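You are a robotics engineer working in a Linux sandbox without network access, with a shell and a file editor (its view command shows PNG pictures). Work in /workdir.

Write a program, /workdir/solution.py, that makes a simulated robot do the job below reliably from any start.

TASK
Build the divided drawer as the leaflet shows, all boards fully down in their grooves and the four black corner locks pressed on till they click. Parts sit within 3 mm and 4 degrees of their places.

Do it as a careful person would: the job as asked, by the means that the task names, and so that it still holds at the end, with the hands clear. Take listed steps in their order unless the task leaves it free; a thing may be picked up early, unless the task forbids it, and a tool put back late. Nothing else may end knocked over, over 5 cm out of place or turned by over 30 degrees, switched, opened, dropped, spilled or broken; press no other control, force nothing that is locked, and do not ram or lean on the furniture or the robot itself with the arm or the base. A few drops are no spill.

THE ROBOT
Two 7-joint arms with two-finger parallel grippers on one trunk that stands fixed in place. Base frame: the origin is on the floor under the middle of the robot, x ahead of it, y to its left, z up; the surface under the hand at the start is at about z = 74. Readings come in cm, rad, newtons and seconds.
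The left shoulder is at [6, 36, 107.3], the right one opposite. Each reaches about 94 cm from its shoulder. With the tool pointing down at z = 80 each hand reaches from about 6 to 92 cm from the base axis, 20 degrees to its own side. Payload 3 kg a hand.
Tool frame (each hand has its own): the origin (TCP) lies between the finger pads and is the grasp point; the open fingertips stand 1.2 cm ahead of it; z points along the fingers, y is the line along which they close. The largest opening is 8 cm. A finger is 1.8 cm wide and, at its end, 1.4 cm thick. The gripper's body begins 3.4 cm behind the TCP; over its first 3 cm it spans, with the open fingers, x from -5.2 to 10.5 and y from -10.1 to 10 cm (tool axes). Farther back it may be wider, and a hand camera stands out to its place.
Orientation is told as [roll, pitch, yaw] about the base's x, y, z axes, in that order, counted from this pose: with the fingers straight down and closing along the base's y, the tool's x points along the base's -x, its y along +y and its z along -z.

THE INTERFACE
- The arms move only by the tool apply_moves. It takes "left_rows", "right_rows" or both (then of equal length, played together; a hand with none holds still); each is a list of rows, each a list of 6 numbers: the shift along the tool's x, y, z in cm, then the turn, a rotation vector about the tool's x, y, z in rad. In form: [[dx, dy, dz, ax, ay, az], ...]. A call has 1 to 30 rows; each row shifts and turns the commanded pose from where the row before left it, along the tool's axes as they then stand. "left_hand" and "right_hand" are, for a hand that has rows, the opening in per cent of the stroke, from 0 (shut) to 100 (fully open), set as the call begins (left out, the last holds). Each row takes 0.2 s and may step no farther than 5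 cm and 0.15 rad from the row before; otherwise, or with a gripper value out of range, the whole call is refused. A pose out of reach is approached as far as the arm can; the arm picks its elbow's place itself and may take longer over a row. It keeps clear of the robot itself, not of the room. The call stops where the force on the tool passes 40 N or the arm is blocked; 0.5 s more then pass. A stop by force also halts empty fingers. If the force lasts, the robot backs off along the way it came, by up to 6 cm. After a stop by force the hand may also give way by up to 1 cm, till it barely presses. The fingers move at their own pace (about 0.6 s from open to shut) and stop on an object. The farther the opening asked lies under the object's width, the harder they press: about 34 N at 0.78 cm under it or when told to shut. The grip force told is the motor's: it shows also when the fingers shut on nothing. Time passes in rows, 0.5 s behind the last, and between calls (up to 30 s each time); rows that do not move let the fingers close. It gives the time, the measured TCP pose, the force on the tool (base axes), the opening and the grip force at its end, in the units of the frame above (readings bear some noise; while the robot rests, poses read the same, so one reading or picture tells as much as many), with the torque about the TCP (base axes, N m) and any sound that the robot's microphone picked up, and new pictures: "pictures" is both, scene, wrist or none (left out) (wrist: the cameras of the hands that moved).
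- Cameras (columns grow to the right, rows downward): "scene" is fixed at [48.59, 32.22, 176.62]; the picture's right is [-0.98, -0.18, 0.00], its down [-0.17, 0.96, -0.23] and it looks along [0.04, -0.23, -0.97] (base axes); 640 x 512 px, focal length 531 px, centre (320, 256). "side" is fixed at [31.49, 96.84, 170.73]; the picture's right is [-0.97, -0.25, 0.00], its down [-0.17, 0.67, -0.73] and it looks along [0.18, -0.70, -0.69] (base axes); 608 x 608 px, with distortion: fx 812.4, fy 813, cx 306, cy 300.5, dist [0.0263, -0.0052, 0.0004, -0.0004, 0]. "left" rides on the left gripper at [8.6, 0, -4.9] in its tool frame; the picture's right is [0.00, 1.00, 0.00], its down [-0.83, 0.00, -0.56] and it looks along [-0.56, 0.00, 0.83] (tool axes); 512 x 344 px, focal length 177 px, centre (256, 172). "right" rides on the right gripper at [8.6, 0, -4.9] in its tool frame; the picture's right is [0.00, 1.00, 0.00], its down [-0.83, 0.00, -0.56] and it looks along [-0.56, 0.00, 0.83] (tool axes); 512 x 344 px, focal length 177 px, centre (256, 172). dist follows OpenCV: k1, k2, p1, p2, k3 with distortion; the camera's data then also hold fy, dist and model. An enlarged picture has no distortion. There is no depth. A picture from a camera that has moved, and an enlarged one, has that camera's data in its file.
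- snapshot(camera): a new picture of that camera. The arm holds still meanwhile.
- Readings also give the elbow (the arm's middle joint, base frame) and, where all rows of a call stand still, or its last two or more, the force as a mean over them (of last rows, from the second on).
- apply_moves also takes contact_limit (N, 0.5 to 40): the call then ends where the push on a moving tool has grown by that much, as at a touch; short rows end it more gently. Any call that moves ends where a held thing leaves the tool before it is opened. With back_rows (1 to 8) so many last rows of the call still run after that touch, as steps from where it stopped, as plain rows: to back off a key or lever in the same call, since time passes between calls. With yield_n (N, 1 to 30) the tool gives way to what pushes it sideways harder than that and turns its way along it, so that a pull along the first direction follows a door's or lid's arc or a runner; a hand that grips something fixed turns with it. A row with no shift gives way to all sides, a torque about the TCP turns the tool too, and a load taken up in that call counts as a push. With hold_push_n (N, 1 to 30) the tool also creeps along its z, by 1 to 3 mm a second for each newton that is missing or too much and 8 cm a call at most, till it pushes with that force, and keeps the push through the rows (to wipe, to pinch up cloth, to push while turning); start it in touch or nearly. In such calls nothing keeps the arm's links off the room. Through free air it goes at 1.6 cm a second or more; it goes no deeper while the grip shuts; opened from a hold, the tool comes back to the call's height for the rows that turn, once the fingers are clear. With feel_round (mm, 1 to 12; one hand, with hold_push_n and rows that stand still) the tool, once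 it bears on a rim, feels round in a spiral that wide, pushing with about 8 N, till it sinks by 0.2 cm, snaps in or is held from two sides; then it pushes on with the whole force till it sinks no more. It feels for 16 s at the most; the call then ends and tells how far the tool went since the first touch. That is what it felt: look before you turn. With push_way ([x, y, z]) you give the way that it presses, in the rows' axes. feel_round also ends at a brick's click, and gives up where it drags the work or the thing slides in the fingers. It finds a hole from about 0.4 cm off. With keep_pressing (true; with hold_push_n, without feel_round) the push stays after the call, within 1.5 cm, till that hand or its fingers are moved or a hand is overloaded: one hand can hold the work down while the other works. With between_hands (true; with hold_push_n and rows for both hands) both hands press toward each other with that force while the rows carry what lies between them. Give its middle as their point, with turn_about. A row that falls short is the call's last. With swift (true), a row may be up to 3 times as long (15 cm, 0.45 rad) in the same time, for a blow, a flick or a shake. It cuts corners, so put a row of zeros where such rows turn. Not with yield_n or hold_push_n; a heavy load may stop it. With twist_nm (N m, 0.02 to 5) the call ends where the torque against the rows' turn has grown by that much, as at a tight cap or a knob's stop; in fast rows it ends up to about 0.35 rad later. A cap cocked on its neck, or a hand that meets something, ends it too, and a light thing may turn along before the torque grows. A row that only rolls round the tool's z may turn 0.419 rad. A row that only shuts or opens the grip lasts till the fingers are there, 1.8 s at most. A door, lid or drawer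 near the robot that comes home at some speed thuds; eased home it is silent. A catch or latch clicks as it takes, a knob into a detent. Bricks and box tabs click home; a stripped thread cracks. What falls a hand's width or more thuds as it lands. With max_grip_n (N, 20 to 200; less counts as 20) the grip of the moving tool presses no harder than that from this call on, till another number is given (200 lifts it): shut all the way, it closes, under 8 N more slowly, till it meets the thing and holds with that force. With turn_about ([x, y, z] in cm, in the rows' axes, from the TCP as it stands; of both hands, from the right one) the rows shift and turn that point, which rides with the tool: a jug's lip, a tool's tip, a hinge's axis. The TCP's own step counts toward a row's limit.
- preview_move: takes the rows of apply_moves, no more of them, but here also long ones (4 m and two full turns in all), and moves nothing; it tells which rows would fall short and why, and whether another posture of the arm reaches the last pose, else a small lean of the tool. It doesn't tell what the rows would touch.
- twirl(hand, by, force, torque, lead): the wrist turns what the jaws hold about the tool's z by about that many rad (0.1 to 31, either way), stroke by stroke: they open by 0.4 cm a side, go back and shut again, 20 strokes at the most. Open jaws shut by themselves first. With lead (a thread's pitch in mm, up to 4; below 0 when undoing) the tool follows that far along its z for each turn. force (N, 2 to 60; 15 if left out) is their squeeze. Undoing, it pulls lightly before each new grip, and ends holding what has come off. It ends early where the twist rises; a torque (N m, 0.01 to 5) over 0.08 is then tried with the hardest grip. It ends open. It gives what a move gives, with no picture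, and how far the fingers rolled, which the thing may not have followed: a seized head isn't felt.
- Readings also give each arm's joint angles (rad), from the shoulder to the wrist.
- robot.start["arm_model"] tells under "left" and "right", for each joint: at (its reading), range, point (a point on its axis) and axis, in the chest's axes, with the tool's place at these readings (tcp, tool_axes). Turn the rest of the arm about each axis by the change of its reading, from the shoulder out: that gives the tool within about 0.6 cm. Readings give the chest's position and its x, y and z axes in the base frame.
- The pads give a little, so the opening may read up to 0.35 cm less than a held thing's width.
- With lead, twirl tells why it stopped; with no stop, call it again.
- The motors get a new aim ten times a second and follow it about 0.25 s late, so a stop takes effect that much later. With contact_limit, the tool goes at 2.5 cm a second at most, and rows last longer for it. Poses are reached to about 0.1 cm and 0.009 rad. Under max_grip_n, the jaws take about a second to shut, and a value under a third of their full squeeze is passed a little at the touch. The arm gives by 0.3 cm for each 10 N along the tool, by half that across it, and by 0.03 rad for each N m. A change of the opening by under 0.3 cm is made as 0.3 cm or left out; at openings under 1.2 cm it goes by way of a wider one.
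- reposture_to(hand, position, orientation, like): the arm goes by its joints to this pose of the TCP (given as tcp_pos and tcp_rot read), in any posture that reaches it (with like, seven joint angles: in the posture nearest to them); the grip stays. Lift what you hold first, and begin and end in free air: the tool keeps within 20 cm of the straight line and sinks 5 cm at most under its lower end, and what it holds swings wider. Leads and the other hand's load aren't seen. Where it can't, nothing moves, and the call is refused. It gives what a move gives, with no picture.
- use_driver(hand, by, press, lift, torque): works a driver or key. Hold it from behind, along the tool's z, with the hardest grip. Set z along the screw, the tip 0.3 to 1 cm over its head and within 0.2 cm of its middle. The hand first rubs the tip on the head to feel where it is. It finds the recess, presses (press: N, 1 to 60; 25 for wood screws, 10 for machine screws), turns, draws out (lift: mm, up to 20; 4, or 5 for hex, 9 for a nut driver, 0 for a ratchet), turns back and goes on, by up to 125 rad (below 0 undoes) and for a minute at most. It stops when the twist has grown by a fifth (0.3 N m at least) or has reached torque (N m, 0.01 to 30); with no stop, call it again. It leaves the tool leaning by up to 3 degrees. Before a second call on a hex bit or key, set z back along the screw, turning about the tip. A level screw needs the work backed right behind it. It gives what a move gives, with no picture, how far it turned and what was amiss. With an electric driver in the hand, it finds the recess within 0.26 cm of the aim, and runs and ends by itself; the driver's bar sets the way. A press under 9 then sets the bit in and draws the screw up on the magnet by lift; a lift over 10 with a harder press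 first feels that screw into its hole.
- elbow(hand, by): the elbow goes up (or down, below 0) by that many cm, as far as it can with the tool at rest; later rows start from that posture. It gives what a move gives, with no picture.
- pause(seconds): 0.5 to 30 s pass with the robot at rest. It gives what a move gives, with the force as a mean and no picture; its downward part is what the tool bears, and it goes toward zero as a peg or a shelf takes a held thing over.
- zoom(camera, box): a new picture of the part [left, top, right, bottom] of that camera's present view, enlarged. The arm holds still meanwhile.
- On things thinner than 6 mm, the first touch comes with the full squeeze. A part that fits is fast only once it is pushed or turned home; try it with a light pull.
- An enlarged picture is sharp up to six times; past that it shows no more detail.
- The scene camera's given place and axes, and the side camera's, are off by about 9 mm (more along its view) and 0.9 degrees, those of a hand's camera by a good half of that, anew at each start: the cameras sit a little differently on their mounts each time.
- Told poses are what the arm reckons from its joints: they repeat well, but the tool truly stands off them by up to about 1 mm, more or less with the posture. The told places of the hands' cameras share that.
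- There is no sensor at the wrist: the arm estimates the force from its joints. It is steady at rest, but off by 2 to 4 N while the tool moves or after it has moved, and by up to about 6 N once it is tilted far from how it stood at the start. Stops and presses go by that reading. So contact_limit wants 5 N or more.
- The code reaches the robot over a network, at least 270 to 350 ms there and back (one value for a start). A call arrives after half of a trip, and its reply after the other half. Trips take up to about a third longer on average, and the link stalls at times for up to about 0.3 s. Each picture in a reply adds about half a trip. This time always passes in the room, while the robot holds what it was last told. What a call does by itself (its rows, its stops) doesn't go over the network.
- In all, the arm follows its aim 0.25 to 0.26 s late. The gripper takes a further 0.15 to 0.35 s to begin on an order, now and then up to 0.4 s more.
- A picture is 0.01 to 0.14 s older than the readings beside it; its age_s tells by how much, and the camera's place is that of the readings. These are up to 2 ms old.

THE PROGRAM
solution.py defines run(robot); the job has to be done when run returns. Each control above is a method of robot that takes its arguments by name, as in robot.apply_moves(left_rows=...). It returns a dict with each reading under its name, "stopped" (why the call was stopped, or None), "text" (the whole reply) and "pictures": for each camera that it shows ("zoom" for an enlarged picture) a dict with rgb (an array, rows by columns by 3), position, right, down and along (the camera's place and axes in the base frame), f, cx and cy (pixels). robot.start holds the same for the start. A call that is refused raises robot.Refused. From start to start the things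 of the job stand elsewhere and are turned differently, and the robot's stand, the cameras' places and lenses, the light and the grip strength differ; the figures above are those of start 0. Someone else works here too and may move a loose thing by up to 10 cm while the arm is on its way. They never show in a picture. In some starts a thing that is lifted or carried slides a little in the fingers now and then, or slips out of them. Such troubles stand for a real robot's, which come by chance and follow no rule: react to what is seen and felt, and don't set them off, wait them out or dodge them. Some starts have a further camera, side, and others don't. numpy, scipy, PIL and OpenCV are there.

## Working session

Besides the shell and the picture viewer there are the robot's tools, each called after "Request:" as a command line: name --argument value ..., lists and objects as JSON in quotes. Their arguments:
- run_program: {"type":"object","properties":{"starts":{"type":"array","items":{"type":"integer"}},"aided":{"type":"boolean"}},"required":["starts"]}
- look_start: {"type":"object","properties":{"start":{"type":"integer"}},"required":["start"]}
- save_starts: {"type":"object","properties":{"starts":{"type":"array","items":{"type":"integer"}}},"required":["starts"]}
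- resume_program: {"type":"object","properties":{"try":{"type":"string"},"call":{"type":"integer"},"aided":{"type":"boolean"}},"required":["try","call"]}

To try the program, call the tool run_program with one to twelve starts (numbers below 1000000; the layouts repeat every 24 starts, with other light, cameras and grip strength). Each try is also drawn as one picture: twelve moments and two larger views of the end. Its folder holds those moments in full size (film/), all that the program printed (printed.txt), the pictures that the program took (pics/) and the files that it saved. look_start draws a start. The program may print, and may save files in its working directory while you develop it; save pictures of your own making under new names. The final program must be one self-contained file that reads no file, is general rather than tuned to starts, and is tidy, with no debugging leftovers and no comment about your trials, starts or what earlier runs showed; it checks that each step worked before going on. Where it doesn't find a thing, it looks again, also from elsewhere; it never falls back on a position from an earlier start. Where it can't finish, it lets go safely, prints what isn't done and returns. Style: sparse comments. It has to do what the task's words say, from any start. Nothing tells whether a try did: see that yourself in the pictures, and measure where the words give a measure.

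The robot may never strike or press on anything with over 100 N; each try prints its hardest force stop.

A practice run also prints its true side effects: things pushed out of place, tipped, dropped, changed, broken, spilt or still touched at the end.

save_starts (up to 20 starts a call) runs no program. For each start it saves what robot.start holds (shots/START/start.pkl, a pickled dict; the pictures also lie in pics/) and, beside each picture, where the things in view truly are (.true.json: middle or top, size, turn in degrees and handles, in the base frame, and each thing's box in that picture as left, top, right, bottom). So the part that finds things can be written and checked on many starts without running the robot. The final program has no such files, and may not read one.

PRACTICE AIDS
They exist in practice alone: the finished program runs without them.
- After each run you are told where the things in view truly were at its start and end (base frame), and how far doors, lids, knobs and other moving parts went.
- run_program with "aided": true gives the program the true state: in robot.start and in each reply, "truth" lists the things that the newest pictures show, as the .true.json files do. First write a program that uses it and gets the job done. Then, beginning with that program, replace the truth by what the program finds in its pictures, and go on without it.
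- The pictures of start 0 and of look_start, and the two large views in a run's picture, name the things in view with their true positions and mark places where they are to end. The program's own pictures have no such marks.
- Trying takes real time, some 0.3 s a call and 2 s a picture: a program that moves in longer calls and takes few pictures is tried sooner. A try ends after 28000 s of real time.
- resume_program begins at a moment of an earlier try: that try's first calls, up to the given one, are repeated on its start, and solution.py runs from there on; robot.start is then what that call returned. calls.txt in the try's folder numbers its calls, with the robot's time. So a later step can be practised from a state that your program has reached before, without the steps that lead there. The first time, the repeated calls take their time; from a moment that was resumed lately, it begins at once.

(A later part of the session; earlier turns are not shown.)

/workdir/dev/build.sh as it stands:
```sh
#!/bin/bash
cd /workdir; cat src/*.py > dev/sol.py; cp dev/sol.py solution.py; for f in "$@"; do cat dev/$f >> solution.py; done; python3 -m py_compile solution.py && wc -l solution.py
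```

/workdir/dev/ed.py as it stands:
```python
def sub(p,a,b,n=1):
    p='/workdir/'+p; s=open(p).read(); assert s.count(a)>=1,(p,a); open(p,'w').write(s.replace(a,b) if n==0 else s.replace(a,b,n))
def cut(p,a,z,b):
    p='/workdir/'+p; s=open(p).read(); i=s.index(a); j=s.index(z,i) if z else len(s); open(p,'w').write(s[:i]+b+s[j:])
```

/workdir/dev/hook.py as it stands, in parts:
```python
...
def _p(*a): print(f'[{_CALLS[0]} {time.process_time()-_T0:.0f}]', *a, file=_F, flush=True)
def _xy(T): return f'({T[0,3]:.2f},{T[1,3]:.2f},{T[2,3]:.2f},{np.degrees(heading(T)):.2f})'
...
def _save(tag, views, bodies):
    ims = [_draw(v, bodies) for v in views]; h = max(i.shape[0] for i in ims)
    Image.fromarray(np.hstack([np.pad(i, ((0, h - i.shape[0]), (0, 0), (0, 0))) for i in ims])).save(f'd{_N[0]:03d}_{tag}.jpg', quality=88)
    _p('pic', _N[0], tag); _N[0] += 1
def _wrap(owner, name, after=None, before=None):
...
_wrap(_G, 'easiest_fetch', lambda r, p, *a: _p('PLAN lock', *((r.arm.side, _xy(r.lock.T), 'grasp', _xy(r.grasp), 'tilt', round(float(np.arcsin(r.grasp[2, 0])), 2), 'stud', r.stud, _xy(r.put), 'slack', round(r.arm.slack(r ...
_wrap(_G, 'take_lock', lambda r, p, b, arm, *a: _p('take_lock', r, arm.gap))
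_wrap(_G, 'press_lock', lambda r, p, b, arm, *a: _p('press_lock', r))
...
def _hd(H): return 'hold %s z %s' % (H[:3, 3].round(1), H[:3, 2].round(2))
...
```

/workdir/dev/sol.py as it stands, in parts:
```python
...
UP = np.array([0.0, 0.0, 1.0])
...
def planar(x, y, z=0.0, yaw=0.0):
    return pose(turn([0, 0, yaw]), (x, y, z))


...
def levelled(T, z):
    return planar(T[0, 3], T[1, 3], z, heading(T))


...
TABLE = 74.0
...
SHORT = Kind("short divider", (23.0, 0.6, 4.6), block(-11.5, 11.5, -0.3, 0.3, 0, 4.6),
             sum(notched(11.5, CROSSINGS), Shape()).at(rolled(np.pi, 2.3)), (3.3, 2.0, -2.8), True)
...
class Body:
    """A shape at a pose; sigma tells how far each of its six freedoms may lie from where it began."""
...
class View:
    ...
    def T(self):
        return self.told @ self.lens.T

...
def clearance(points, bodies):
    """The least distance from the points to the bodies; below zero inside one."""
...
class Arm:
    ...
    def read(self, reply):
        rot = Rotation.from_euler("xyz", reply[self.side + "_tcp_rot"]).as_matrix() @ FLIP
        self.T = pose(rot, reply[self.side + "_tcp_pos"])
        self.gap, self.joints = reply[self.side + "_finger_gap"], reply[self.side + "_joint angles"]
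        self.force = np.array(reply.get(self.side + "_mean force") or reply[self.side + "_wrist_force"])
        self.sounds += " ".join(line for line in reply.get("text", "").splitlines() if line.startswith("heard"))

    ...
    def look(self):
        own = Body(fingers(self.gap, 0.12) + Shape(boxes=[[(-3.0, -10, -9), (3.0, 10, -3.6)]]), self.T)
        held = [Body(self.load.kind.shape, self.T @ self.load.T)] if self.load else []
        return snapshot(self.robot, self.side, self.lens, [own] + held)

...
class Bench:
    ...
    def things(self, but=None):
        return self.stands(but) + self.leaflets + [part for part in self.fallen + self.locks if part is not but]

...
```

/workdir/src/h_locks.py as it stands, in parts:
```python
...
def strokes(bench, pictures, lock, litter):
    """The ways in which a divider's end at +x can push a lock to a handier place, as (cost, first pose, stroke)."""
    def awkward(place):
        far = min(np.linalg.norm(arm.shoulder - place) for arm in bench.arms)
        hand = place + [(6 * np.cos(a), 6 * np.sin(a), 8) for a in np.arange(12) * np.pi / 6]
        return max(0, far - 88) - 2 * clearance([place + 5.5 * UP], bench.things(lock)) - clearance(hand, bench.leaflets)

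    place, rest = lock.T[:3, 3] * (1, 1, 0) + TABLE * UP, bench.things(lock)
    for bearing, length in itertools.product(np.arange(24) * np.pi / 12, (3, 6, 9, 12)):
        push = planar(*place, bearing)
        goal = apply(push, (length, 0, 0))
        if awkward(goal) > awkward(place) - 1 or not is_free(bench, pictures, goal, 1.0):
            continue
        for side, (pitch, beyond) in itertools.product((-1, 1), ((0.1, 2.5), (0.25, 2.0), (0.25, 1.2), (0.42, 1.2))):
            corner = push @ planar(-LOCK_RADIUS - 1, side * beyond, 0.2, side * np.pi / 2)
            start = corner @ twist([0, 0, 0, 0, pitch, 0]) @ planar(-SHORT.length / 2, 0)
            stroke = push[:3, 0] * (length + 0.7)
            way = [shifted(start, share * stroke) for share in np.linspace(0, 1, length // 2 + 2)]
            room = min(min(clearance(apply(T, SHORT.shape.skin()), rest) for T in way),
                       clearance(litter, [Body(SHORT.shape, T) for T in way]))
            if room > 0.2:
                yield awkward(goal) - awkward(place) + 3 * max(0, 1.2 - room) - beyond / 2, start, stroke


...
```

```bash
cd /workdir && cat > /tmp/e.py <<'E'
exec(open('/workdir/dev/ed.py').read())
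sub('src/h_locks.py','''        return max(0, far - 88) - 2 * clearance([place + 5.5 * UP], bench.things(lock)) - clearance(hand, bench.leaflets)
''','''        return (max(0, far - 88) - 2 * clearance([place + 5.5 * UP], rest) - clearance(hand, bench.leaflets)
                - np.linalg.norm(litter - place, axis=1).min(initial=9))
''')
sub('src/h_locks.py','''    def awkward(place):
''','''    here, rest = levelled(lock.T, TABLE)[:3, 3], bench.things(lock)

    def awkward(place):
''')
sub('src/h_locks.py','''    place, rest = lock.T[:3, 3] * (1, 1, 0) + TABLE * UP, bench.things(lock)
''','')
sub('src/h_locks.py','push = planar(*place, bearing)','push = planar(*here, bearing)')
sub('src/h_locks.py','''        if awkward(goal) > awkward(place) - 1 or not''','''        gain = awkward(here) - awkward(goal)
        if gain < 0.5 or not''')
sub('src/h_locks.py','''yield awkward(goal) - awkward(place) + 3 * max(0, 1.2 - room) - beyond / 2, start, stroke''','''yield 3 * max(0, 1.2 - room) - beyond / 2 - gain, start, stroke''')
sub('dev/hook.py',"_wrap(_G, 'take_lock'","""_wrap(_G, 'easiest_sweep', lambda r, p, b, pics: _p('RESCUE sweep', [_xy(l.T) for l in b.locks], *((r.arm.side, _hd(r.hold), _xy(r.put), r.stroke.round(1), round(r.cost, 1)) if r else ['NONE'])))
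_wrap(_G, 'take_lock'""")
E
python3 /tmp/e.py && dev/build.sh hook.py && (timeout 570 python3 dev/g6.py "(8,11,12)" 6 > /tmp/a.txt & timeout 570 python3 dev/g6.py "(17,22,23,1,20)" 6 > /tmp/b.txt; wait; cat /tmp/a.txt /tmp/b.txt)
```

```text
2472 solution.py
8 [ 19. -25.] d96 cinf | sweep r hold 2.8 c-0.3 | [ 19. -16.] d88 c101 5s
8 [ 21. -32.] d103 cinf | sweep r hold 8.4 c2.2 | [ 22. -29.] d101 cinf | sweep l hold 8.4 c1.9 | [ 10. -32.] d94 c7 8s
8 [ 12. -36.] d97 cinf | sweep r hold 8.4 c-3.9 | [  2. -42.] d92 c1 2s
8 [ 17. -26.] d96 cinf | sweep r hold 2.8 c-2.0 | [ 18. -20.] d92 c14 2s
8 [ 13. -31.] d96 cinf | sweep r hold 2.8 c-2.7 | [ 16. -20.] d91 c14 2s
8 [ 16. -37.] d100 cinf | sweep r hold 8.4 c-2.8 | [ 19. -25.] d96 cinf | sweep r hold 2.8 c-0.1 | [ 19. -16.] d89 c15 5s
8 [  5. -44.] d96 cinf | sweep r hold 8.4 c-8.9 | [ -6. -47.] d89 c0 2s
8 [ 12. -30.] d95 cinf | sweep r hold 8.4 c-1.9 | [ 16. -18.] d89 c102 5s
8 [  5. -45.] d96 cinf | sweep r hold 8.4 c-7.9 | [ -6. -48.] d89 c0 2s
11 [ 22. -23.] d94 cinf | sweep r hold 8.4 c6.4 | [ 22. -20.] d92 cinf | sweep l hold 8.4 c0.7 | [ 19. -21.] d92 c6 10s
11 [ 23. -25.] d96 cinf | sweep l hold 8.4 c1.7 | [ 23. -22.] d94 cinf | NONE 7s
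11 [ 23. -26.] d97 cinf | sweep l hold 8.4 c2.6 | [ 25. -24.] d96 cinf | sweep l hold 8.4 c2.7 | [ 25. -21.] d94 cinf | sweep l hold 8.4 c1.0 | [ 23. -23.] d95 cinf | NONE 12s
11 [ 25. -25.] d97 cinf | sweep l hold 8.4 c2.1 | [ 27. -23.] d97 cinf | NONE 4s
11 [  6. -42.] d97 cinf | sweep l hold 8.4 c-7.6 | [ -3. -44.] d91 c0 3s
11 [  5. -42.] d97 cinf | sweep l hold 8.4 c-7.3 | [ -3. -45.] d91 c0 3s
17 [  4. -42.] d97 cinf | sweep r hold 8.4 c-7.2 | [ -7. -45.] d90 c0 2s
17 [ 11. -35.] d98 cinf | sweep r hold 8.4 c1.3 | [  1. -41.] d93 c2 2s
17 [  3. -41.] d95 cinf | sweep r hold 8.4 c-6.3 | [ -9. -44.] d89 c0 2s
17 [ 12. -37.] d100 cinf | sweep r hold 8.4 c-0.0 | [ 15. -32.] d100 cinf | sweep r hold 8.4 c5.2 | [ 18. -21.] d97 cinf | sweep l hold 8.4 c1.7 | [ 15. -21.] d96 cinf | sweep r hold 8.4 c2.0 7s
22 [ 27. -33.] d99 cinf | sweep r hold 8.4 c4.2 | [ 24. -22.] d97 cinf | sweep r hold 8.4 c0.3 | [ 22. -30.] d94 c4 3s
22 [ 23. -26.] d96 cinf | sweep r hold 2.8 c-0.7 | [ 22. -32.] d94 c5 1s
22 [ 23. -24.] d96 cinf | sweep r hold 2.8 c-1.3 | [ 22. -30.] d94 c4 1s
23 [ 27. -17.] d96 cinf | sweep r hold 8.4 c-4.2 | [ 24. -29.] d92 c1 3s
```

Request:
run_program --starts '[84,81,80,82]' --aided true

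```text
start 84: the program ran to its end; ended at 815 s after 330 calls; force stops 0; side effects: none; picture: runs/030_start84/film.png
truly, at the start (base frame, cm): drawer front middle [73.2, 35.9, 77.6], turned 178.0 degrees; drawer back middle [73.0, 30.2, 77.2], turned 178.0 degrees; long divider middle [72.9, 26.5, 76.8], turned -2.0 degrees; long divider middle [72.8, 23.1, 76.8], turned -2.0 degrees; long divider middle [69.3, -18.5, 76.8], turned 6.0 degrees; short divider middle [69.7, -22.0, 76.8], turned 6.0 degrees; short divider middle [70.1, -25.5, 76.8], turned 6.0 degrees; short divider middle [70.5, -29.0, 76.8], turned 6.0 degrees; corner lock middle [56.7, -4.2, 74.6], turned -129.0 degrees; corner lock middle [54.2, -24.6, 74.6], turned -76.0 degrees; corner lock middle [55.1, -10.5, 74.6], turned -130.0 degrees; corner lock middle [87.6, -28.9, 74.6], turned 125.0 degrees; narrow board holder middle [69.9, -23.8, 74.9], turned -84.0 degrees; drawer base middle [73.3, 3.6, 77.4], turned -90.0 degrees; wide board holder middle [73.0, 29.0, 74.9], turned -92.0 degrees; blue valve middle [83.0, -38.5, 76.7], turned -90.0 degrees
truly, at the end (base frame, cm): drawer front middle [59.2, 3.6, 77.1], turned -89.0 degrees; drawer back middle [84.1, 4.1, 77.5], turned -89.0 degrees; long divider middle [72.3, 3.9, 77.1], turned -89.0 degrees; long divider middle [66.7, 3.8, 77.1], turned -89.0 degrees; long divider middle [77.9, 4.0, 77.1], turned -89.0 degrees; short divider middle [72.4, -2.7, 77.1], turned 1.0 degrees; short divider middle [72.2, 3.9, 77.1], turned 1.0 degrees; short divider middle [72.1, 10.5, 77.1], turned 1.0 degrees; corner lock middle [83.8, 18.2, 80.9], turned -145.0 degrees; corner lock middle [84.4, -9.8, 80.9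], turned 124.0 degrees; corner lock middle [61.8, -10.1, 80.9], turned -164.0 degrees; corner lock middle [61.2, 17.5, 80.9], turned 74.0 degrees
truly, parts that move: jack crank turns from 0 (shut) to 5400 (open) degrees: -0 at the start, -0 to -0 on the way, -0 at the end

start 81: the program ran to its end; ended at 628 s after 279 calls; force stops 0; side effects: none; picture: runs/030_start81/film.png
truly, at the start (base frame, cm): drawer front middle [50.0, 0.0, 77.6], turned -180.0 degrees; drawer back middle [50.0, -5.6, 77.2], turned -180.0 degrees; long divider middle [50.0, -9.3, 76.8], turned 0.0 degrees; long divider middle [50.0, -12.7, 76.8], turned 0.0 degrees; long divider middle [47.2, -50.4, 76.8], turned -5.0 degrees; short divider middle [46.8, -53.9, 76.8], turned -5.0 degrees; short divider middle [46.5, -57.4, 76.8], turned -5.0 degrees; short divider middle [46.2, -60.9, 76.8], turned -5.0 degrees; corner lock middle [30.5, -57.8, 74.6], turned -129.0 degrees; corner lock middle [40.3, -66.8, 74.6], turned -87.0 degrees; corner lock middle [65.7, -47.3, 74.6], turned 14.0 degrees; corner lock middle [54.1, -67.0, 74.6], turned 105.0 degrees; narrow board holder middle [46.7, -55.6, 74.9], turned -95.0 degrees; wide board holder middle [50.0, -6.8, 74.9], turned -90.0 degrees; blue valve middle [58.0, -73.5, 76.7], turned -90.0 degrees; drawer base middle [48.3, -31.4, 77.4], turned -90.0 degrees
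truly, at the end (base frame, cm): drawer front middle [34.5, -31.2, 77.1], turned -90.0 degrees; drawer back middle [59.4, -31.3, 77.5], turned -90.0 degrees; long divider middle [53.2, -31.3, 77.1], turned -90.0 degrees; long divider middle [47.6, -31.2, 77.1], turned 90.0 degrees; long divider middle [42.0, -31.2, 77.1], turned 90.0 degrees; short divider middle [47.6, -24.6, 77.1], turned 0.0 degrees; short divider middle [47.6, -37.9, 77.1], turned 0.0 degrees; short divider middle [47.6, -31.2, 77.1], turned 0.0 degrees; corner lock middle [36.7, -45.0, 80.9], turned 135.0 degrees; corner lock middle [59.3, -45.3, 80.9], turned -49.0 degrees; corner lock middle [36.8, -17.4, 80.9], turned 75.0 degrees; corner lock middle [59.4, -17.3, 80.9], turned 122.0 degrees
truly, parts that move: jack crank turns from 0 (shut) to 5400 (open) degrees: -0 at the start, -0 to -0 on the way, -0 at the end

start 80: the program ran to its end; ended at 730 s after 313 calls; force stops 0; side effects: none; picture: runs/030_start80/film.png
truly, at the start (base frame, cm): drawer front middle [35.7, 29.9, 77.6], turned -136.0 degrees; drawer back middle [39.7, 25.8, 77.2], turned -136.0 degrees; long divider middle [42.2, 23.2, 76.8], turned 44.0 degrees; long divider middle [44.6, 20.8, 76.8], turned 44.0 degrees; long divider middle [70.8, -9.2, 76.8], turned 45.0 degrees; short divider middle [73.3, -11.6, 76.8], turned 45.0 degrees; short divider middle [75.8, -14.1, 76.8], turned 45.0 degrees; short divider middle [78.3, -16.5, 76.8], turned 45.0 degrees; corner lock middle [65.4, -25.8, 74.6], turned 127.0 degrees; corner lock middle [88.8, -4.9, 74.6], turned 93.0 degrees; corner lock middle [56.4, -14.9, 74.6], turned 82.0 degrees; corner lock middle [91.2, -12.1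, 74.6], turned 12.0 degrees; wide board holder middle [40.5, 25.0, 74.9], turned -46.0 degrees; drawer base middle [59.9, 8.4, 77.4], turned -45.0 degrees; narrow board holder middle [74.6, -12.8, 74.9], turned -45.0 degrees; drawer leaflet middle [88.5, 24.8, 87.3], turned -40.0 degrees
truly, at the end (base frame, cm): drawer front middle [50.1, -1.5, 77.1], turned -45.0 degrees; drawer back middle [67.9, 16.2, 77.5], turned -45.0 degrees; long divider middle [59.5, 7.9, 77.1], turned 135.0 degrees; long divider middle [55.6, 3.9, 77.1], turned -45.0 degrees; long divider middle [63.5, 11.8, 77.1], turned 135.0 degrees; short divider middle [54.9, 12.6, 77.1], turned 45.0 degrees; short divider middle [64.2, 3.2, 77.1], turned 45.0 degrees; short divider middle [59.6, 7.9, 77.1], turned 45.0 degrees; corner lock middle [77.7, 6.3, 80.9], turned -66.0 degrees; corner lock middle [42.1, 10.0, 80.9], turned 26.0 degrees; corner lock middle [58.0, 26.1, 80.9], turned -159.0 degrees; corner lock middle [61.6, -9.6, 80.9], turned 125.0 degrees
truly, parts that move: jack table slides from 0 (shut) to 300 (open) mm: -0 at the start, -0 to -0 on the way, -0 at the end; jack crank turns from 0 (shut) to 5400 (open) degrees: -0 at the start, -0 to -0 on the way, -0 at the end

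start 82: the program ran to its end; ended at 744 s after 332 calls; force stops 0; side effects: none; picture: runs/030_start82/film.png
truly, at the start (base frame, cm): drawer front middle [53.9, 30.2, 77.6], turned -178.0 degrees; drawer back middle [54.1, 24.6, 77.2], turned -178.0 degrees; long divider middle [54.3, 20.9, 76.8], turned 2.0 degrees; long divider middle [54.4, 17.5, 76.8], turned 2.0 degrees; long divider middle [54.0, -24.1, 76.8], turned -2.0 degrees; short divider middle [53.9, -27.6, 76.8], turned -2.0 degrees; short divider middle [53.8, -31.1, 76.8], turned -2.0 degrees; short divider middle [53.6, -34.6, 76.8], turned -2.0 degrees; corner lock middle [41.0, -20.1, 74.6], turned -139.0 degrees; corner lock middle [37.7, -31.9, 74.6], turned -121.0 degrees; corner lock middle [73.6, -35.6, 74.6], turned 41.0 degrees; corner lock middle [67.0, -19.2, 74.6], turned -87.0 degrees; blue valve middle [68.0, -43.5, 76.7], turned -90.0 degrees; narrow board holder middle [53.8, -29.4, 74.9], turned -92.0 degrees; blue valve middle [68.0, -49.5, 76.7], turned -90.0 degrees; red valve middle [76.0, -43.5, 76.7], turned -90.0 degrees
truly, at the end (base frame, cm): drawer front middle [44.5, -1.5, 77.1], turned -90.0 degrees; drawer back middle [69.4, -1.3, 77.5], turned -90.0 degrees; long divider middle [57.6, -1.4, 77.1], turned 90.0 degrees; long divider middle [52.0, -1.4, 77.1], turned -90.0 degrees; long divider middle [63.2, -1.3, 77.1], turned -90.0 degrees; short divider middle [57.7, -8.0, 77.1], turned 0.0 degrees; short divider middle [57.7, -1.4, 77.1], turned 0.0 degrees; short divider middle [57.6, 5.2, 77.1], turned 0.0 degrees; corner lock middle [46.7, 12.3, 80.9], turned -55.0 degrees; corner lock middle [46.8, -15.3, 80.9],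 turned 60.0 degrees; corner lock middle [69.4, -15.4, 80.9], turned 5.0 degrees; corner lock middle [69.3, 12.6, 80.9], turned 159.0 degrees
```

```bash
cd /workdir && sed -n '/PLAN lock/,$p' runs/030_start84/trace.txt | grep -E "PLAN|RESCUE|take_lock|press_lock|LOST|gauge |INSPECT|grip|fit_lock" | sed -E 's/ +/ /g' | cut -c1-170; for s in 80 81 82; do echo $s $(grep -c gauge_lock runs/030_start$s/trace.txt) $(grep -cE "LOST|False" runs/030_start$s/trace.txt); done
```

```text
[236 92] PLAN lock right (54.19,-24.78,74.00,0.00) grasp (54.50,-24.74,75.61,-174.00) tilt 0.35 stud (11.8, -14.05) (84.17,-10.03,81.81,24.00) slack 22.5 4.3 cost 2.5
[241 92] fit_lock [ 54.193 -24.778 74.001] 0.55 (54.17,-24.66,74.02,0.00)
[245 92] take_lock True 2.1
[258 93] press_lock True
[258 113] PLAN lock left (54.47,-4.33,74.00,0.00) grasp (54.31,-4.33,75.53,-0.00) tilt 0.2 stud (11.8, 14.05) (83.48,18.29,81.72,-18.00) slack 14.3 4.7 cost 5.8
[266 113] fit_lock [54.469 -4.326 74.001] 0.58 (54.59,-4.29,74.01,0.00)
[270 113] take_lock True 2.1
[283 113] press_lock True
[283 123] PLAN lock right (87.61,-28.89,74.00,0.00) grasp (87.19,-28.98,75.64,12.00) tilt 0.45 stud (-10.8, 13.8) (60.82,17.54,81.95,-36.00) slack 4.2 4.7 cost 4.2
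[291 124] fit_lock [ 87.609 -28.887 74. ] 0.59 (87.56,-28.90,74.02,0.00)
[295 124] take_lock True 2.04
[310 124] press_lock True
[310 134] PLAN lock right (54.54,-10.69,74.00,0.00) grasp (54.40,-10.77,75.53,30.00) tilt 0.2 stud (-10.8, -13.8) (61.57,-10.10,81.84,-6.00) slack 5.3 12.4 cost 4.8
[313 134] fit_lock [ 54.536 -10.687 74.001] 0.63 (54.56,-10.58,74.02,0.00)
[317 134] take_lock True 2.04
[328 134] press_lock True
80 5 1
81 4 0
82 5 0
```

```bash
cd /workdir && cat > dev/sweep.py <<'E'

# ======================= forced sweeps
_ef = easiest_fetch; _SW = [0]
def easiest_fetch(bench, pictures, studs):
    far = [l for l in bench.locks if min(np.linalg.norm(a.shoulder - l.T[:3, 3]) for a in bench.arms) > 88.5]
    if far and _SW[0] < 3 and len(studs) < 4 + (_SW[0] == 0): return None
    return _ef(bench, pictures, studs)
_es = easiest_sweep
def easiest_sweep(bench, pictures):
    _SW[0] += 1; keep = bench.locks
    r = _es(bench, pictures)
    return r
_wrap(Sweep, 'carry_out', lambda r, p, s, b, *a: r and _save('swept', [r.look()], [Body(SHORT.shape, r.T @ r.load.T)]))
E
dev/build.sh hook.py sweep.py
```

```text
2485 solution.py
```

Request:
run_program --starts '[104,113,94,107]' --aided true

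```text
start 104: the program ran to its end; ended at 876 s after 390 calls; force stops 0; side effects: none; picture: runs/031_start104/film.png
truly, at the start (base frame, cm): drawer front middle [35.7, 29.9, 77.6], turned -136.0 degrees; drawer back middle [39.6, 25.9, 77.2], turned -136.0 degrees; long divider middle [42.2, 23.2, 76.8], turned 44.0 degrees; long divider middle [44.6, 20.8, 76.8], turned 44.0 degrees; long divider middle [70.8, -9.1, 76.8], turned 45.0 degrees; short divider middle [73.3, -11.6, 76.8], turned 45.0 degrees; short divider middle [75.8, -14.0, 76.8], turned 45.0 degrees; short divider middle [78.3, -16.5, 76.8], turned 45.0 degrees; corner lock middle [65.4, -25.8, 74.6], turned 127.0 degrees; corner lock middle [88.8, -4.8, 74.6], turned 93.0 degrees; corner lock middle [56.4, -14.9, 74.6], turned 82.0 degrees; corner lock middle [91.2, -12.0, 74.6], turned 12.0 degrees; wide board holder middle [40.5, 25.0, 74.9], turned -46.0 degrees; narrow board holder middle [74.6, -12.8, 74.9], turned -45.0 degrees; drawer base middle [59.9, 8.4, 77.4], turned -45.0 degrees
truly, at the end (base frame, cm): drawer front middle [50.2, -1.5, 77.1], turned -45.0 degrees; drawer back middle [68.0, 16.1, 77.5], turned -45.0 degrees; long divider middle [59.6, 7.8, 77.1], turned 135.0 degrees; long divider middle [55.6, 3.8, 77.1], turned -45.0 degrees; long divider middle [63.6, 11.7, 77.1], turned 135.0 degrees; short divider middle [64.2, 3.1, 77.1], turned 45.0 degrees; short divider middle [59.6, 7.8, 77.1], turned 45.0 degrees; short divider middle [55.0, 12.5, 77.1], turned 45.0 degrees; corner lock middle [77.8, 6.2, 80.9], turned -66.0 degrees; corner lock middle [42.1, 10.0, 80.9], turned 165.0 degrees; corner lock middle [61.6, -9.6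, 80.9], turned 56.0 degrees; corner lock middle [58.0, 26.0, 80.9], turned 30.0 degrees; jack crank middle [20.4, 69.9, 72.5], turned to -0.0 degrees (shut 0.0, open 5400.0); jack table middle [30.4, 79.9, 75.0], slid to -0.0 (shut 0.0, open 30.0)
truly, parts that move: jack crank turns from 0 (shut) to 5400 (open) degrees: -0 at the start, -0 to -0 on the way, -0 at the end; jack table slides from 0 (shut) to 300 (open) mm: -0 at the start, -0 to -0 on the way, -0 at the end

start 113: the program ran to its end; ended at 799 s after 339 calls; force stops 0; side effects: none; picture: runs/031_start113/film.png
truly, at the start (base frame, cm): drawer front middle [44.8, 31.0, 77.6], turned -137.0 degrees; drawer back middle [48.7, 26.9, 77.2], turned -137.0 degrees; long divider middle [51.2, 24.1, 76.8], turned 43.0 degrees; long divider middle [53.5, 21.6, 76.8], turned 43.0 degrees; long divider middle [75.1, -9.8, 76.8], turned 46.0 degrees; short divider middle [77.6, -12.2, 76.8], turned 46.0 degrees; short divider middle [80.2, -14.6, 76.8], turned 46.0 degrees; short divider middle [82.7, -17.1, 76.8], turned 46.0 degrees; corner lock middle [55.5, -14.7, 74.6], turned -52.0 degrees; corner lock middle [52.7, -9.9, 74.6], turned -150.0 degrees; corner lock middle [90.3, -17.5, 74.6], turned -26.0 degrees; corner lock middle [70.5, -28.9, 74.6], turned 123.0 degrees; narrow board holder middle [78.9, -13.4, 74.9], turned -44.0 degrees; wide board holder middle [49.5, 26.0, 74.9], turned -47.0 degrees; drawer base middle [63.4, 4.8, 77.4], turned -45.0 degrees; blue valve middle [100.1, -18.0, 76.7], turned -45.0 degrees
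truly, at the end (base frame, cm): drawer front middle [54.0, -5.2, 77.1], turned -45.0 degrees; drawer back middle [71.6, 12.5, 77.5], turned -45.0 degrees; long divider middle [63.3, 4.1, 77.1], turned -45.0 degrees; long divider middle [59.3, 0.1, 77.1], turned -45.0 degrees; long divider middle [67.2, 8.1, 77.1], turned -45.0 degrees; short divider middle [67.9, -0.6, 77.1], turned 45.0 degrees; short divider middle [63.3, 4.1, 77.1], turned 45.0 degrees; short divider middle [58.6, 8.8, 77.1], turned 45.0 degrees; corner lock middle [45.8, 6.2, 80.9], turned -69.0 degrees; corner lock middle [61.6, 22.3, 80.9], turned 1.0 degrees; corner lock middle [81.4, 2.6, 80.9], turned 25.0 degrees; corner lock middle [65.4, -13.3, 80.9], turned 39.0 degrees
truly, parts that move: jack table slides from 0 (shut) to 300 (open) mm: -0 at the start, -0 to -0 on the way, -0 at the end; jack crank turns from 0 (shut) to 5400 (open) degrees: -0 at the start, -0 to -0 on the way, -0 at the end

start 94: the program ran to its end; ended at 832 s after 418 calls; force stops 0; side effects: none; picture: runs/031_start94/film.png
truly, at the start (base frame, cm): drawer front middle [71.5, 24.8, 77.6], turned 180.0 degrees; drawer back middle [71.5, 19.1, 77.2], turned 180.0 degrees; long divider middle [71.4, 15.4, 76.8], turned 0.0 degrees; long divider middle [71.4, 12.0, 76.8], turned 0.0 degrees; long divider middle [75.7, -25.5, 76.8], turned -6.0 degrees; short divider middle [75.3, -28.9, 76.8], turned -6.0 degrees; short divider middle [75.0, -32.4, 76.8], turned -6.0 degrees; short divider middle [74.7, -35.9, 76.8], turned -6.0 degrees; corner lock middle [56.9, -36.4, 74.6], turned -136.0 degrees; corner lock middle [54.3, -15.4, 74.6], turned 75.0 degrees; corner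 lock middle [75.8, -41.9, 74.6], turned -84.0 degrees; corner lock middle [92.1, -39.5, 74.6], turned 165.0 degrees; wide board holder middle [71.4, 17.9, 74.9], turned -90.0 degrees; narrow board holder middle [75.2, -30.7, 74.9], turned -96.0 degrees; drawer base middle [73.2, -6.4, 77.4], turned -90.0 degrees
truly, at the end (base frame, cm): drawer front middle [55.5, -6.4, 77.1], turned -89.0 degrees; drawer back middle [80.5, -6.2, 77.5], turned -90.0 degrees; long divider middle [74.2, -6.2, 77.1], turned 90.0 degrees; long divider middle [68.6, -6.2, 77.1], turned -90.0 degrees; long divider middle [63.0, -6.3, 77.1], turned 90.0 degrees; short divider middle [75.6, -29.0, 76.8], turned -6.0 degrees; short divider middle [68.7, -12.9, 77.1], turned 0.0 degrees; short divider middle [68.6, -6.3, 77.1], turned 0.0 degrees; corner lock middle [56.9, -36.4, 74.6], turned -136.0 degrees; corner lock middle [54.3, -15.4, 74.6], turned 75.0 degrees; corner lock middle [75.8, -41.9, 74.6], turned -84.0 degrees; corner lock middle [92.1, -39.5, 74.6], turned 165.0 degrees
truly, parts that move: jack crank turns from 0 (shut) to 5400 (open) degrees: -0 at the start, -0 to -0 on the way, -0 at the end
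Not done: the short divider doesn't go into its grooves. Parts not fitted: {'short divider': 1, 'corner lock': 4}

start 107: the program ran to its end; ended at 649 s after 280 calls; force stops 0; side effects: none; picture: runs/031_start107/film.png
truly, at the start (base frame, cm): drawer front middle [36.6, 36.4, 77.6], turned -134.0 degrees; drawer back middle [40.7, 32.5, 77.2], turned -134.0 degrees; long divider middle [43.4, 30.0, 76.8], turned 46.0 degrees; long divider middle [45.8, 27.6, 76.8], turned 46.0 degrees; long divider middle [71.4, -0.4, 76.8], turned 49.0 degrees; short divider middle [74.0, -2.7, 76.8], turned 49.0 degrees; short divider middle [76.7, -5.0, 76.8], turned 49.0 degrees; short divider middle [79.3, -7.3, 76.8], turned 49.0 degrees; corner lock middle [64.0, -15.5, 74.6], turned -151.0 degrees; corner lock middle [87.0, 18.9, 74.6], turned -2.0 degrees; corner lock middle [84.8, -9.8, 74.6], turned -45.0 degrees; corner lock middle [71.4, -24.3, 74.6], turned 140.0 degrees; wide board holder middle [41.6, 31.7, 74.9], turned -44.0 degrees; drawer leaflet middle [75.4, 44.0, 87.3], turned -58.0 degrees; drawer base middle [59.9, 15.5, 77.4], turned -45.0 degrees
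truly, at the end (base frame, cm): drawer front middle [50.1, 5.7, 77.1], turned -45.0 degrees; drawer back middle [67.9, 23.4, 77.5], turned -45.0 degrees; long divider middle [59.5, 15.0, 77.1], turned 135.0 degrees; long divider middle [55.5, 11.1, 77.1], turned -45.0 degrees; long divider middle [63.5, 19.0, 77.1], turned 135.0 degrees; short divider middle [64.1, 10.4, 77.1], turned 45.0 degrees; short divider middle [59.5, 15.0, 77.1], turned 45.0 degrees; short divider middle [54.8, 19.8, 77.1], turned 45.0 degrees; corner lock middle [77.7, 13.5, 80.9], turned -140.0 degrees; corner lock middle [87.0, 18.9, 74.6], turned -2.0 degrees; corner lock middle [84.0, -12.8, 74.6], turned -50.0 degrees; corner lock middle [75.6, -20.1, 74.6], turned 150.0 degrees; jack crank middle [20.4, 77.0, 72.5], turned to -0.0 degrees (shut 0.0, open 5400.0)
truly, parts that move: jack crank turns from 0 (shut) to 5400 (open) degrees: -0 at the start, -0 to -0 on the way, -0 at the end
Not done: no hand can bring a lock to its stud. Parts not fitted: {'corner lock': 3}
```

```bash
cd /workdir; for s in 104 113 107; do echo == $s; sed -n '/fit_lock/,$p' runs/031_start$s/trace.txt | grep -E "PLAN|RESCUE|take_lock|press_lock|LOST|gauge |INSPECT|grip|swept|STUCK" | sed -E 's/ +/ /g' | cut -c1-230; done; echo == 94;  tac runs/031_start94/trace.txt | sed '/PLAN short/q' | tac | grep -v "pic " | sed -E 's/ +/ /g' | cut -c1-150 | head -70
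```

```text
== 104
[186 54] RESCUE sweep ['(56.44,-14.86,74.00,0.00)', '(88.80,-4.82,74.00,0.00)', '(91.15,-12.04,74.00,0.00)', '(65.24,-25.67,74.00,-0.00)'] right hold [-8.4 0. 4. ] z [ 0.43 -0. -0.9 ] (76.87,-6.04,85.97,-15.00) [ -3.3 -12.3 0. ] -
[186 54] PLAN short divider right drawer slot [0. 0.] hold [-8.4 0. 4. ] tilt 0.45 camx 1 slack 4.3 4.2 cost -4.4
[194 55] grip [ 5.836 -0. 7.222] gap 0.53
[200 55] pic 25 swept
[203 55] gauge 2 0.11 [ 0.082 -0.064 0. 0. -0. 0.001] 0.75
[207 56] gauge 2 0.04 [ 0.022 -0.027 0.011 0. -0.001 0. ] 0.74
[212 57] INSPECT short divider down
[219 69] PLAN lock right (65.37,-25.77,74.00,0.00) grasp (65.58,-25.54,75.61,-132.00) tilt 0.35 stud (11.8, -14.05) (77.52,5.98,81.83,36.00) slack 13.3 3.7 cost 3.2
[228 69] take_lock True 2.09
[242 70] press_lock True
[242 73] RESCUE sweep ['(56.44,-14.86,74.00,0.00)', '(88.80,-4.82,74.00,0.00)', '(88.06,-23.57,74.00,0.00)'] right hold [-2.8 0. 3.1] z [ 0.43 -0. -0.9 ] (80.68,-11.93,82.86,30.00) [-4.8 8.4 0. ] -1.9
[242 73] PLAN short divider right drawer slot [0. 0.] hold [-2.8 0. 3.1] tilt 0.45 camx 1 slack 4.4 2.7 cost -1.9
[247 73] grip [1.161 0. 4.048] gap 0.57
[253 73] pic 34 swept
[256 74] gauge 2 0.07 [ 0.001 -0.063 0.008 0. -0. -0.001] 0.72
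[260 75] gauge 2 0.03 [ 0.001 0.019 0.009 -0. -0. 0. ] 0.74
[265 75] INSPECT short divider down
[271 78] RESCUE sweep ['(56.37,-14.75,74.00,0.00)', '(84.32,2.81,74.00,0.00)', '(88.05,-23.57,74.00,0.00)'] right hold [-2.8 0. 3.1] z [ 0.25 -0. -0.97] (77.89,-18.67,80.74,-15.00) [-1.7 -6.5 0. ] -1.4
[271 78] PLAN short divider right drawer slot [0. 6.6] hold [-2.8 0. 3.1] tilt 0.25 camx 1 slack 5.7 6.5 cost -1.4
[279 78] grip [ 1.916 -0. 3.662] gap 0.61
[285 78] pic 40 swept
[288 79] gauge 2 0.11 [ 0.001 -0.086 0.016 0. -0. -0.002] 0.7
[292 80] gauge 2 0.05 [-0. 0.036 0.005 -0. 0. 0.001] 0.73
[296 80] gauge 2 0.03 [ 0. -0.028 0.008 0. -0. 0. ] 0.74
[302 82] gauge 6 0.03 [-0.001 -0.005 -0.01 0. 0. 0.002] 0.57
[307 83] gauge 2 0.03 [ 0. -0.025 0.009 0. -0. -0. ] 0.73
[312 83] INSPECT short divider down
[318 95] PLAN lock right (86.56,-29.23,74.00,0.00) grasp (86.19,-29.01,75.64,-30.00) tilt 0.45 stud (11.8, 14.05) (57.65,26.02,81.95,-0.00) slack 5.0 4.6 cost 2.1
[327 95] take_lock True 2.09
[340 96] press_lock True
[340 105] PLAN lock left (56.44,-14.86,74.00,0.00) grasp (56.39,-15.01,75.53,72.00) tilt 0.2 stud (-10.8, -13.8) (61.71,-9.83,81.76,42.00) slack 6.1 8.8 cost 4.5
[351 105] take_lock True 2.05
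[365 106] press_lock True
[365 107] PLAN lock left (84.32,2.81,74.00,0.00) grasp (84.01,2.81,75.61,-0.00) tilt 0.35 stud (-10.8, 13.8) (42.00,9.71,81.90,60.00) slack 0.4 17.5 cost 10.9
[372 107] take_lock True 2.05
[388 108] press_lock True
== 113
[225 62] RESCUE sweep ['(52.70,-9.86,74.00,0.00)', '(55.48,-14.64,74.00,0.00)', '(70.44,-28.79,74.00,0.00)', '(90.26,-17.50,74.00,0.00)'] right hold [-2.8 0. 3.1] z [ 0.43 -0. -0.9 ] (80.09,-12.60,80.74,-15.00) [ -3.3 -12.3 0. ] -
[225 62] PLAN short divider right drawer slot [0. 0.] hold [-2.8 0. 3.1] tilt 0.45 camx 1 slack 3.3 5.9 cost -3.4
[233 62] grip [1.255 0. 4.071] gap 0.56
[239 62] pic 27 swept
[242 63] gauge 2 0.08 [ 0.001 -0.077 0.014 0. -0. 0.001] 0.8
[247 64] gauge 2 0.02 [ 0.001 0.007 0.012 -0. -0. -0.001] 0.81
[252 64] INSPECT short divider down
[259 85] PLAN lock right (87.08,-29.19,74.00,0.00) grasp (86.63,-28.86,75.67,-36.00) tilt 0.55 stud (11.8, -14.05) (80.98,2.46,81.82,18.00) slack 4.9 4.7 cost 3.5
[268 85] take_lock True 2.09
[280 85] press_lock True
[280 107] PLAN lock right (70.44,-28.79,74.00,0.00) grasp (70.65,-28.55,75.61,-132.00) tilt 0.35 stud (-10.8, -13.8) (65.61,-13.43,81.71,144.00) slack 9.0 12.5 cost 0.8
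[287 107] take_lock True 2.05
[297 108] press_lock True
[297 129] PLAN lock left (52.70,-9.86,74.00,0.00) grasp (52.60,-9.98,75.53,48.00) tilt 0.2 stud (11.8, 14.05) (61.62,22.46,81.71,-162.00) slack 13.8 17.9 cost 4.9
[307 129] take_lock True 2.05
[319 130] press_lock True
[319 139] PLAN lock left (55.48,-14.64,74.00,0.00) grasp (55.42,-14.78,75.53,66.00) tilt 0.2 stud (-10.8, 13.8) (45.63,6.08,81.81,48.00) slack 7.3 21.0 cost 4.4
[326 139] take_lock True 2.09
[337 140] press_lock True
== 107
[188 59] RESCUE sweep ['(86.96,18.76,74.00,0.00)', '(84.64,-9.90,74.00,0.00)', '(63.86,-15.54,74.00,0.00)', '(71.28,-24.40,74.00,0.00)'] right hold [-2.8 0. 3.1] z [ 0.25 -0. -0.97] (61.95,-18.04,80.74,-45.00) [4.7 4.7 0. ] -5.0
[188 59] PLAN short divider right drawer slot [0. 0.] hold [-2.8 0. 3.1] tilt 0.25 camx 1 slack 5.5 18.4 cost -5.0
[196 59] grip [1.925 0. 3.73 ] gap 0.57
[202 59] pic 27 swept
[205 60] gauge 2 0.02 [-0. -0.019 -0.002 -0. 0. 0. ] 0.59
[209 62] gauge 2 0.02 [-0.001 0.014 -0.002 -0. 0. -0.001] 0.59
[214 62] INSPECT short divider down
[222 68] PLAN lock left (63.87,-15.54,74.00,0.00) grasp (64.05,-15.14,75.64,-114.00) tilt 0.45 stud (11.8, -14.05) (77.94,13.76,81.86,-102.00) slack 3.6 5.3 cost 2.5
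[231 69] take_lock True 2.11
[243 69] press_lock True
[243 72] RESCUE sweep ['(86.96,18.76,74.00,0.00)', '(84.64,-9.91,74.00,0.00)', '(75.42,-20.18,74.00,0.00)'] right hold [-2.8 0. 3.1] z [ 0.43 -0. -0.9 ] (74.95,-5.14,82.86,-15.00) [-1. -3.6 0. ] -0.9
[243 72] PLAN short divider right drawer slot [0. 0.] hold [-2.8 0. 3.1] tilt 0.45 camx 1 slack 5.5 5.5 cost -0.9
[252 72] grip [1.221 0. 3.972] gap 0.6
[258 72] pic 37 swept
[261 73] gauge 2 0.05 [-0.001 -0.027 -0.004 -0.001 0. -0.002] 0.68
[268 74] gauge 2 0.05 [-0. 0.044 0. 0. 0. 0.001] 0.7
[273 74] INSPECT short divider down
[280 76] RESCUE sweep ['(86.96,18.75,74.00,0.00)', '(83.85,-12.91,74.00,0.00)', '(75.42,-20.17,74.00,0.00)'] NONE
== 94
[244 78] PLAN short divider right holder slot [0. 1.75] hold [ 3.3 -0. 3.55] tilt 0.33 camx 1 slack 8.2 9.8 cost 0.9
[246 78] track holder True [ 0.002 0.086 0.029 -0.002 -0.003 -0.003] 1.07
[247 78] align 0.6 6/-5,-6 slack 8.3
[248 78] guarded -3.0 went [ 0.01 -0.06 -3.01] z 78.09 F [-0.64 -0.85 -0.8 ] gap 1.9 
[249 78] grip [-4.349 -0. 2.249] gap 0.6
[253 79] gauge 2 1.38 [-0.237 0.057 0.635 -0. 0.056 -0. ] 0.76
[259 80] gauge 6 0.04 [-0.003 0.028 0.003 -0. -0. 0.001] 0.52
[259 81] track drawer True [ 0.037 0.04 0.007 -0.004 -0. 0. ] 0.93
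[264 81] align 0.5 -14/-4,1 -4/11,-6 7/-1,3 7/-1,3 -3/-2,2 slack 11.4
[265 81] guarded -3.13 went [ 0.02 -0.07 -3.17] z 82.53 F [-0.42 -0.84 -1.39] gap 0.6 
[267 81] gauge 2 1.1 [-0.17 0.025 0.548 -0. 0.042 -0.002] 0.73
[271 82] gauge 2 0.05 [-0.04 0.014 -0.001 -0. 0. 0.001] 0.74
[277 83] gauge 6 0.04 [-0.039 0.014 0.005 -0. 0. 0. ] 0.7
[277 84] track drawer True [-0.006 -0.008 0.007 0.002 -0. -0. ] 0.95
[284 84] align 1.18 -16/2,5 -7/-2,-17 0/3,9 0/3,9 2/-3,-12 5/-4,-11 -7/-6,8 slack 11.8
[285 84] guarded -3.17 went [-0.02 0.09 -2.13] z 83.22 F [-0.8 -1.4 1.4] gap 0.6 STOP
[287 84] gauge 2 0.03 [-0.022 -0.011 0.001 -0. 0. -0. ] 0.73
[291 85] gauge 2 0.04 [ 0.026 0.018 0.008 -0. -0. -0.001] 0.76
[297 86] gauge 6 0.04 [ 0.023 0.016 0.016 -0. -0. -0.001] 0.55
[297 87] track drawer True [-0.003 0.003 -0.002 -0.001 -0.001 0. ] 0.98
[299 87] align 0.75 -23/8,1 4/-1,-6 slack 11.8
[300 87] guarded -3.19 went [-0.24 0.03 -3.28] z 82.07 F [-3.66 -2.11 0.97] gap 0.6 STOP
[302 88] gauge 2 0.04 [ 0.033 -0.004 0.01 -0. -0. 0.001] 0.74
[306 88] gauge 2 0.06 [-0.045 -0.02 -0. -0. 0. -0.002] 0.75
[312 90] gauge 6 0.07 [-0.031 -0.04 -0.023 -0. 0.001 -0.001] 0.66
[312 90] track drawer True [ 0.023 -0.039 0.01 0.001 -0. 0. ] 0.96
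[315 90] align 0.71 -19/2,6 1/0,-12 3/-6,3 slack 11.8
[316 90] guarded -3.16 went [-0.24 0.09 -2.33] z 83.01 F [ 0. -0.4 -1. ] gap 0.6 STOP
[318 91] gauge 2 0.09 [ 0.08 0.02 0.024 -0. -0.001 0.001] 0.72
[322 91] gauge 2 0.04 [-0.021 0.015 0.025 -0. -0.001 0. ] 0.76
[328 93] gauge 6 0.05 [-0.031 0.02 0.021 -0. -0.001 0. ] 0.42
[328 94] track drawer True [ 0.008 0.025 0.007 0.001 -0. -0.001] 0.96
[330 94] align 0.81 -16/-4,10 -5/6,1 slack 11.8
[331 94] guarded -3.13 went [-0.07 -0.09 -2.31] z 82.96 F [-0.2 -1.3 -0.6] gap 0.6 STOP
[333 94] gauge 2 0.05 [ 0.008 -0.018 0.023 -0. -0.001 -0.001] 0.75
[337 95] gauge 2 0.04 [-0.005 0.015 0.022 -0. -0.001 0.001] 0.74
[343 97] gauge 6 0.06 [-0.006 0.019 0.033 -0. -0.001 0.001] 0.54
[343 97] track drawer True [-0.011 -0.004 -0.002 -0. -0. 0. ] 0.97
[346 97] align 0.58 -11/6,1 -4/-10,7 -1/-1,-5 slack 11.8
[347 97] guarded -3.19 went [-0.16 0.01 -2.33] z 82.93 F [-0.8 -0.5 -0.1] gap 0.6 STOP
[349 98] gauge 2 0.02 [ 0.01 0.002 0.007 -0. -0. -0. ] 0.64
[353 98] gauge 2 0.04 [ 0.026 -0.026 0.019 0. -0.001 0.001] 0.76
[359 100] gauge 6 0.07 [ 0.003 -0.016 0.04 -0. -0.002 -0.001] 0.63
[359 100] track drawer True [ 0.022 -0.01 -0.013 0. 0.001 -0. ] 0.97
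[362 100] align 0.73 -18/0,6 -5/4,-11 -2/-6,0 slack 11.8
[363 100] guarded -3.13 went [-0.09 0.13 -2.3 ] z 82.84 F [-1.8 -0.7 -1.8] gap 0.6 STOP
[365 101] gauge 2 0.03 [-0.032 0.001 0.005 -0. -0. 0. ] 0.55
[369 101] gauge 2 0.03 [ 0.018 -0.016 0.015 0. -0.001 0.001] 0.74
[375 103] gauge 6 0.06 [ 0.008 -0.017 0.034 -0. -0.002 0.001] 0.72
[375 103] track drawer True [-0.007 0.009 -0.018 -0.001 -0.002 0. ] 0.96
[377 103] align 0.98 -10/-2,1 -6/0,-1 slack 11.7
[378 103] guarded -3.13 went [-0.07 0.1 -2.38] z 82.69 F [-1. -2.5 0.7] gap 0.6 STOP
[380 104] gauge 2 0.87 [ 0.17 -0.036 -0.207 -0. -0.05 0.001] 0.75
[384 104] gauge 2 0.07 [-0.023 0.059 -0.009 -0. 0. -0.001] 0.77
[390 106] gauge 6 0.07 [-0.013 0.058 -0.01 -0. 0. -0.001] 0.5
[390 106] track drawer True [-0.005 -0. 0.007 -0.001 0.001 -0. ] 0.98
[393 106] align 0.62 19/5,0 7/-2,-7 -1/5,0 slack 9.7
[394 106] guarded -2.78 went [ 0.03 0.02 -1.35] z 83.43 F [-0.3 -1.6 0. ] gap 0.6 STOP
[396 107] gauge 2 0.03 [-0.022 -0.018 0.001 -0. -0. 0.001] 0.76
[400 108] gauge 2 0.04 [ 0.039 0.015 0.008 -0. -0. 0. ] 0.75
[406 109] gauge 6 0.04 [ 0.038 -0.012 -0.001 -0. -0. -0. ] 0.57
[406 110] track drawer True [ 0.009 0.004 0.023 0. -0.001 0. ] 0.98
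[408 110] align 0.28 11/2,2 2/0,-2 slack 9.6
[409 110] guarded -2.77 went [ 0.03 0.06 -1.36] z 83.43 F [ 0. -1.1 -0.1] gap 0.6 STOP
[411 110] gauge 2 0.04 [ 0.001 0.023 0.022 -0. -0.001 -0.001] 0.75
[414 110] guarded -20.0 went [ 0.06 0. -2.08] z 79.15 F [ 0.6 -1.1 -0.2] gap 0.6 STOP
[418 110] END
```

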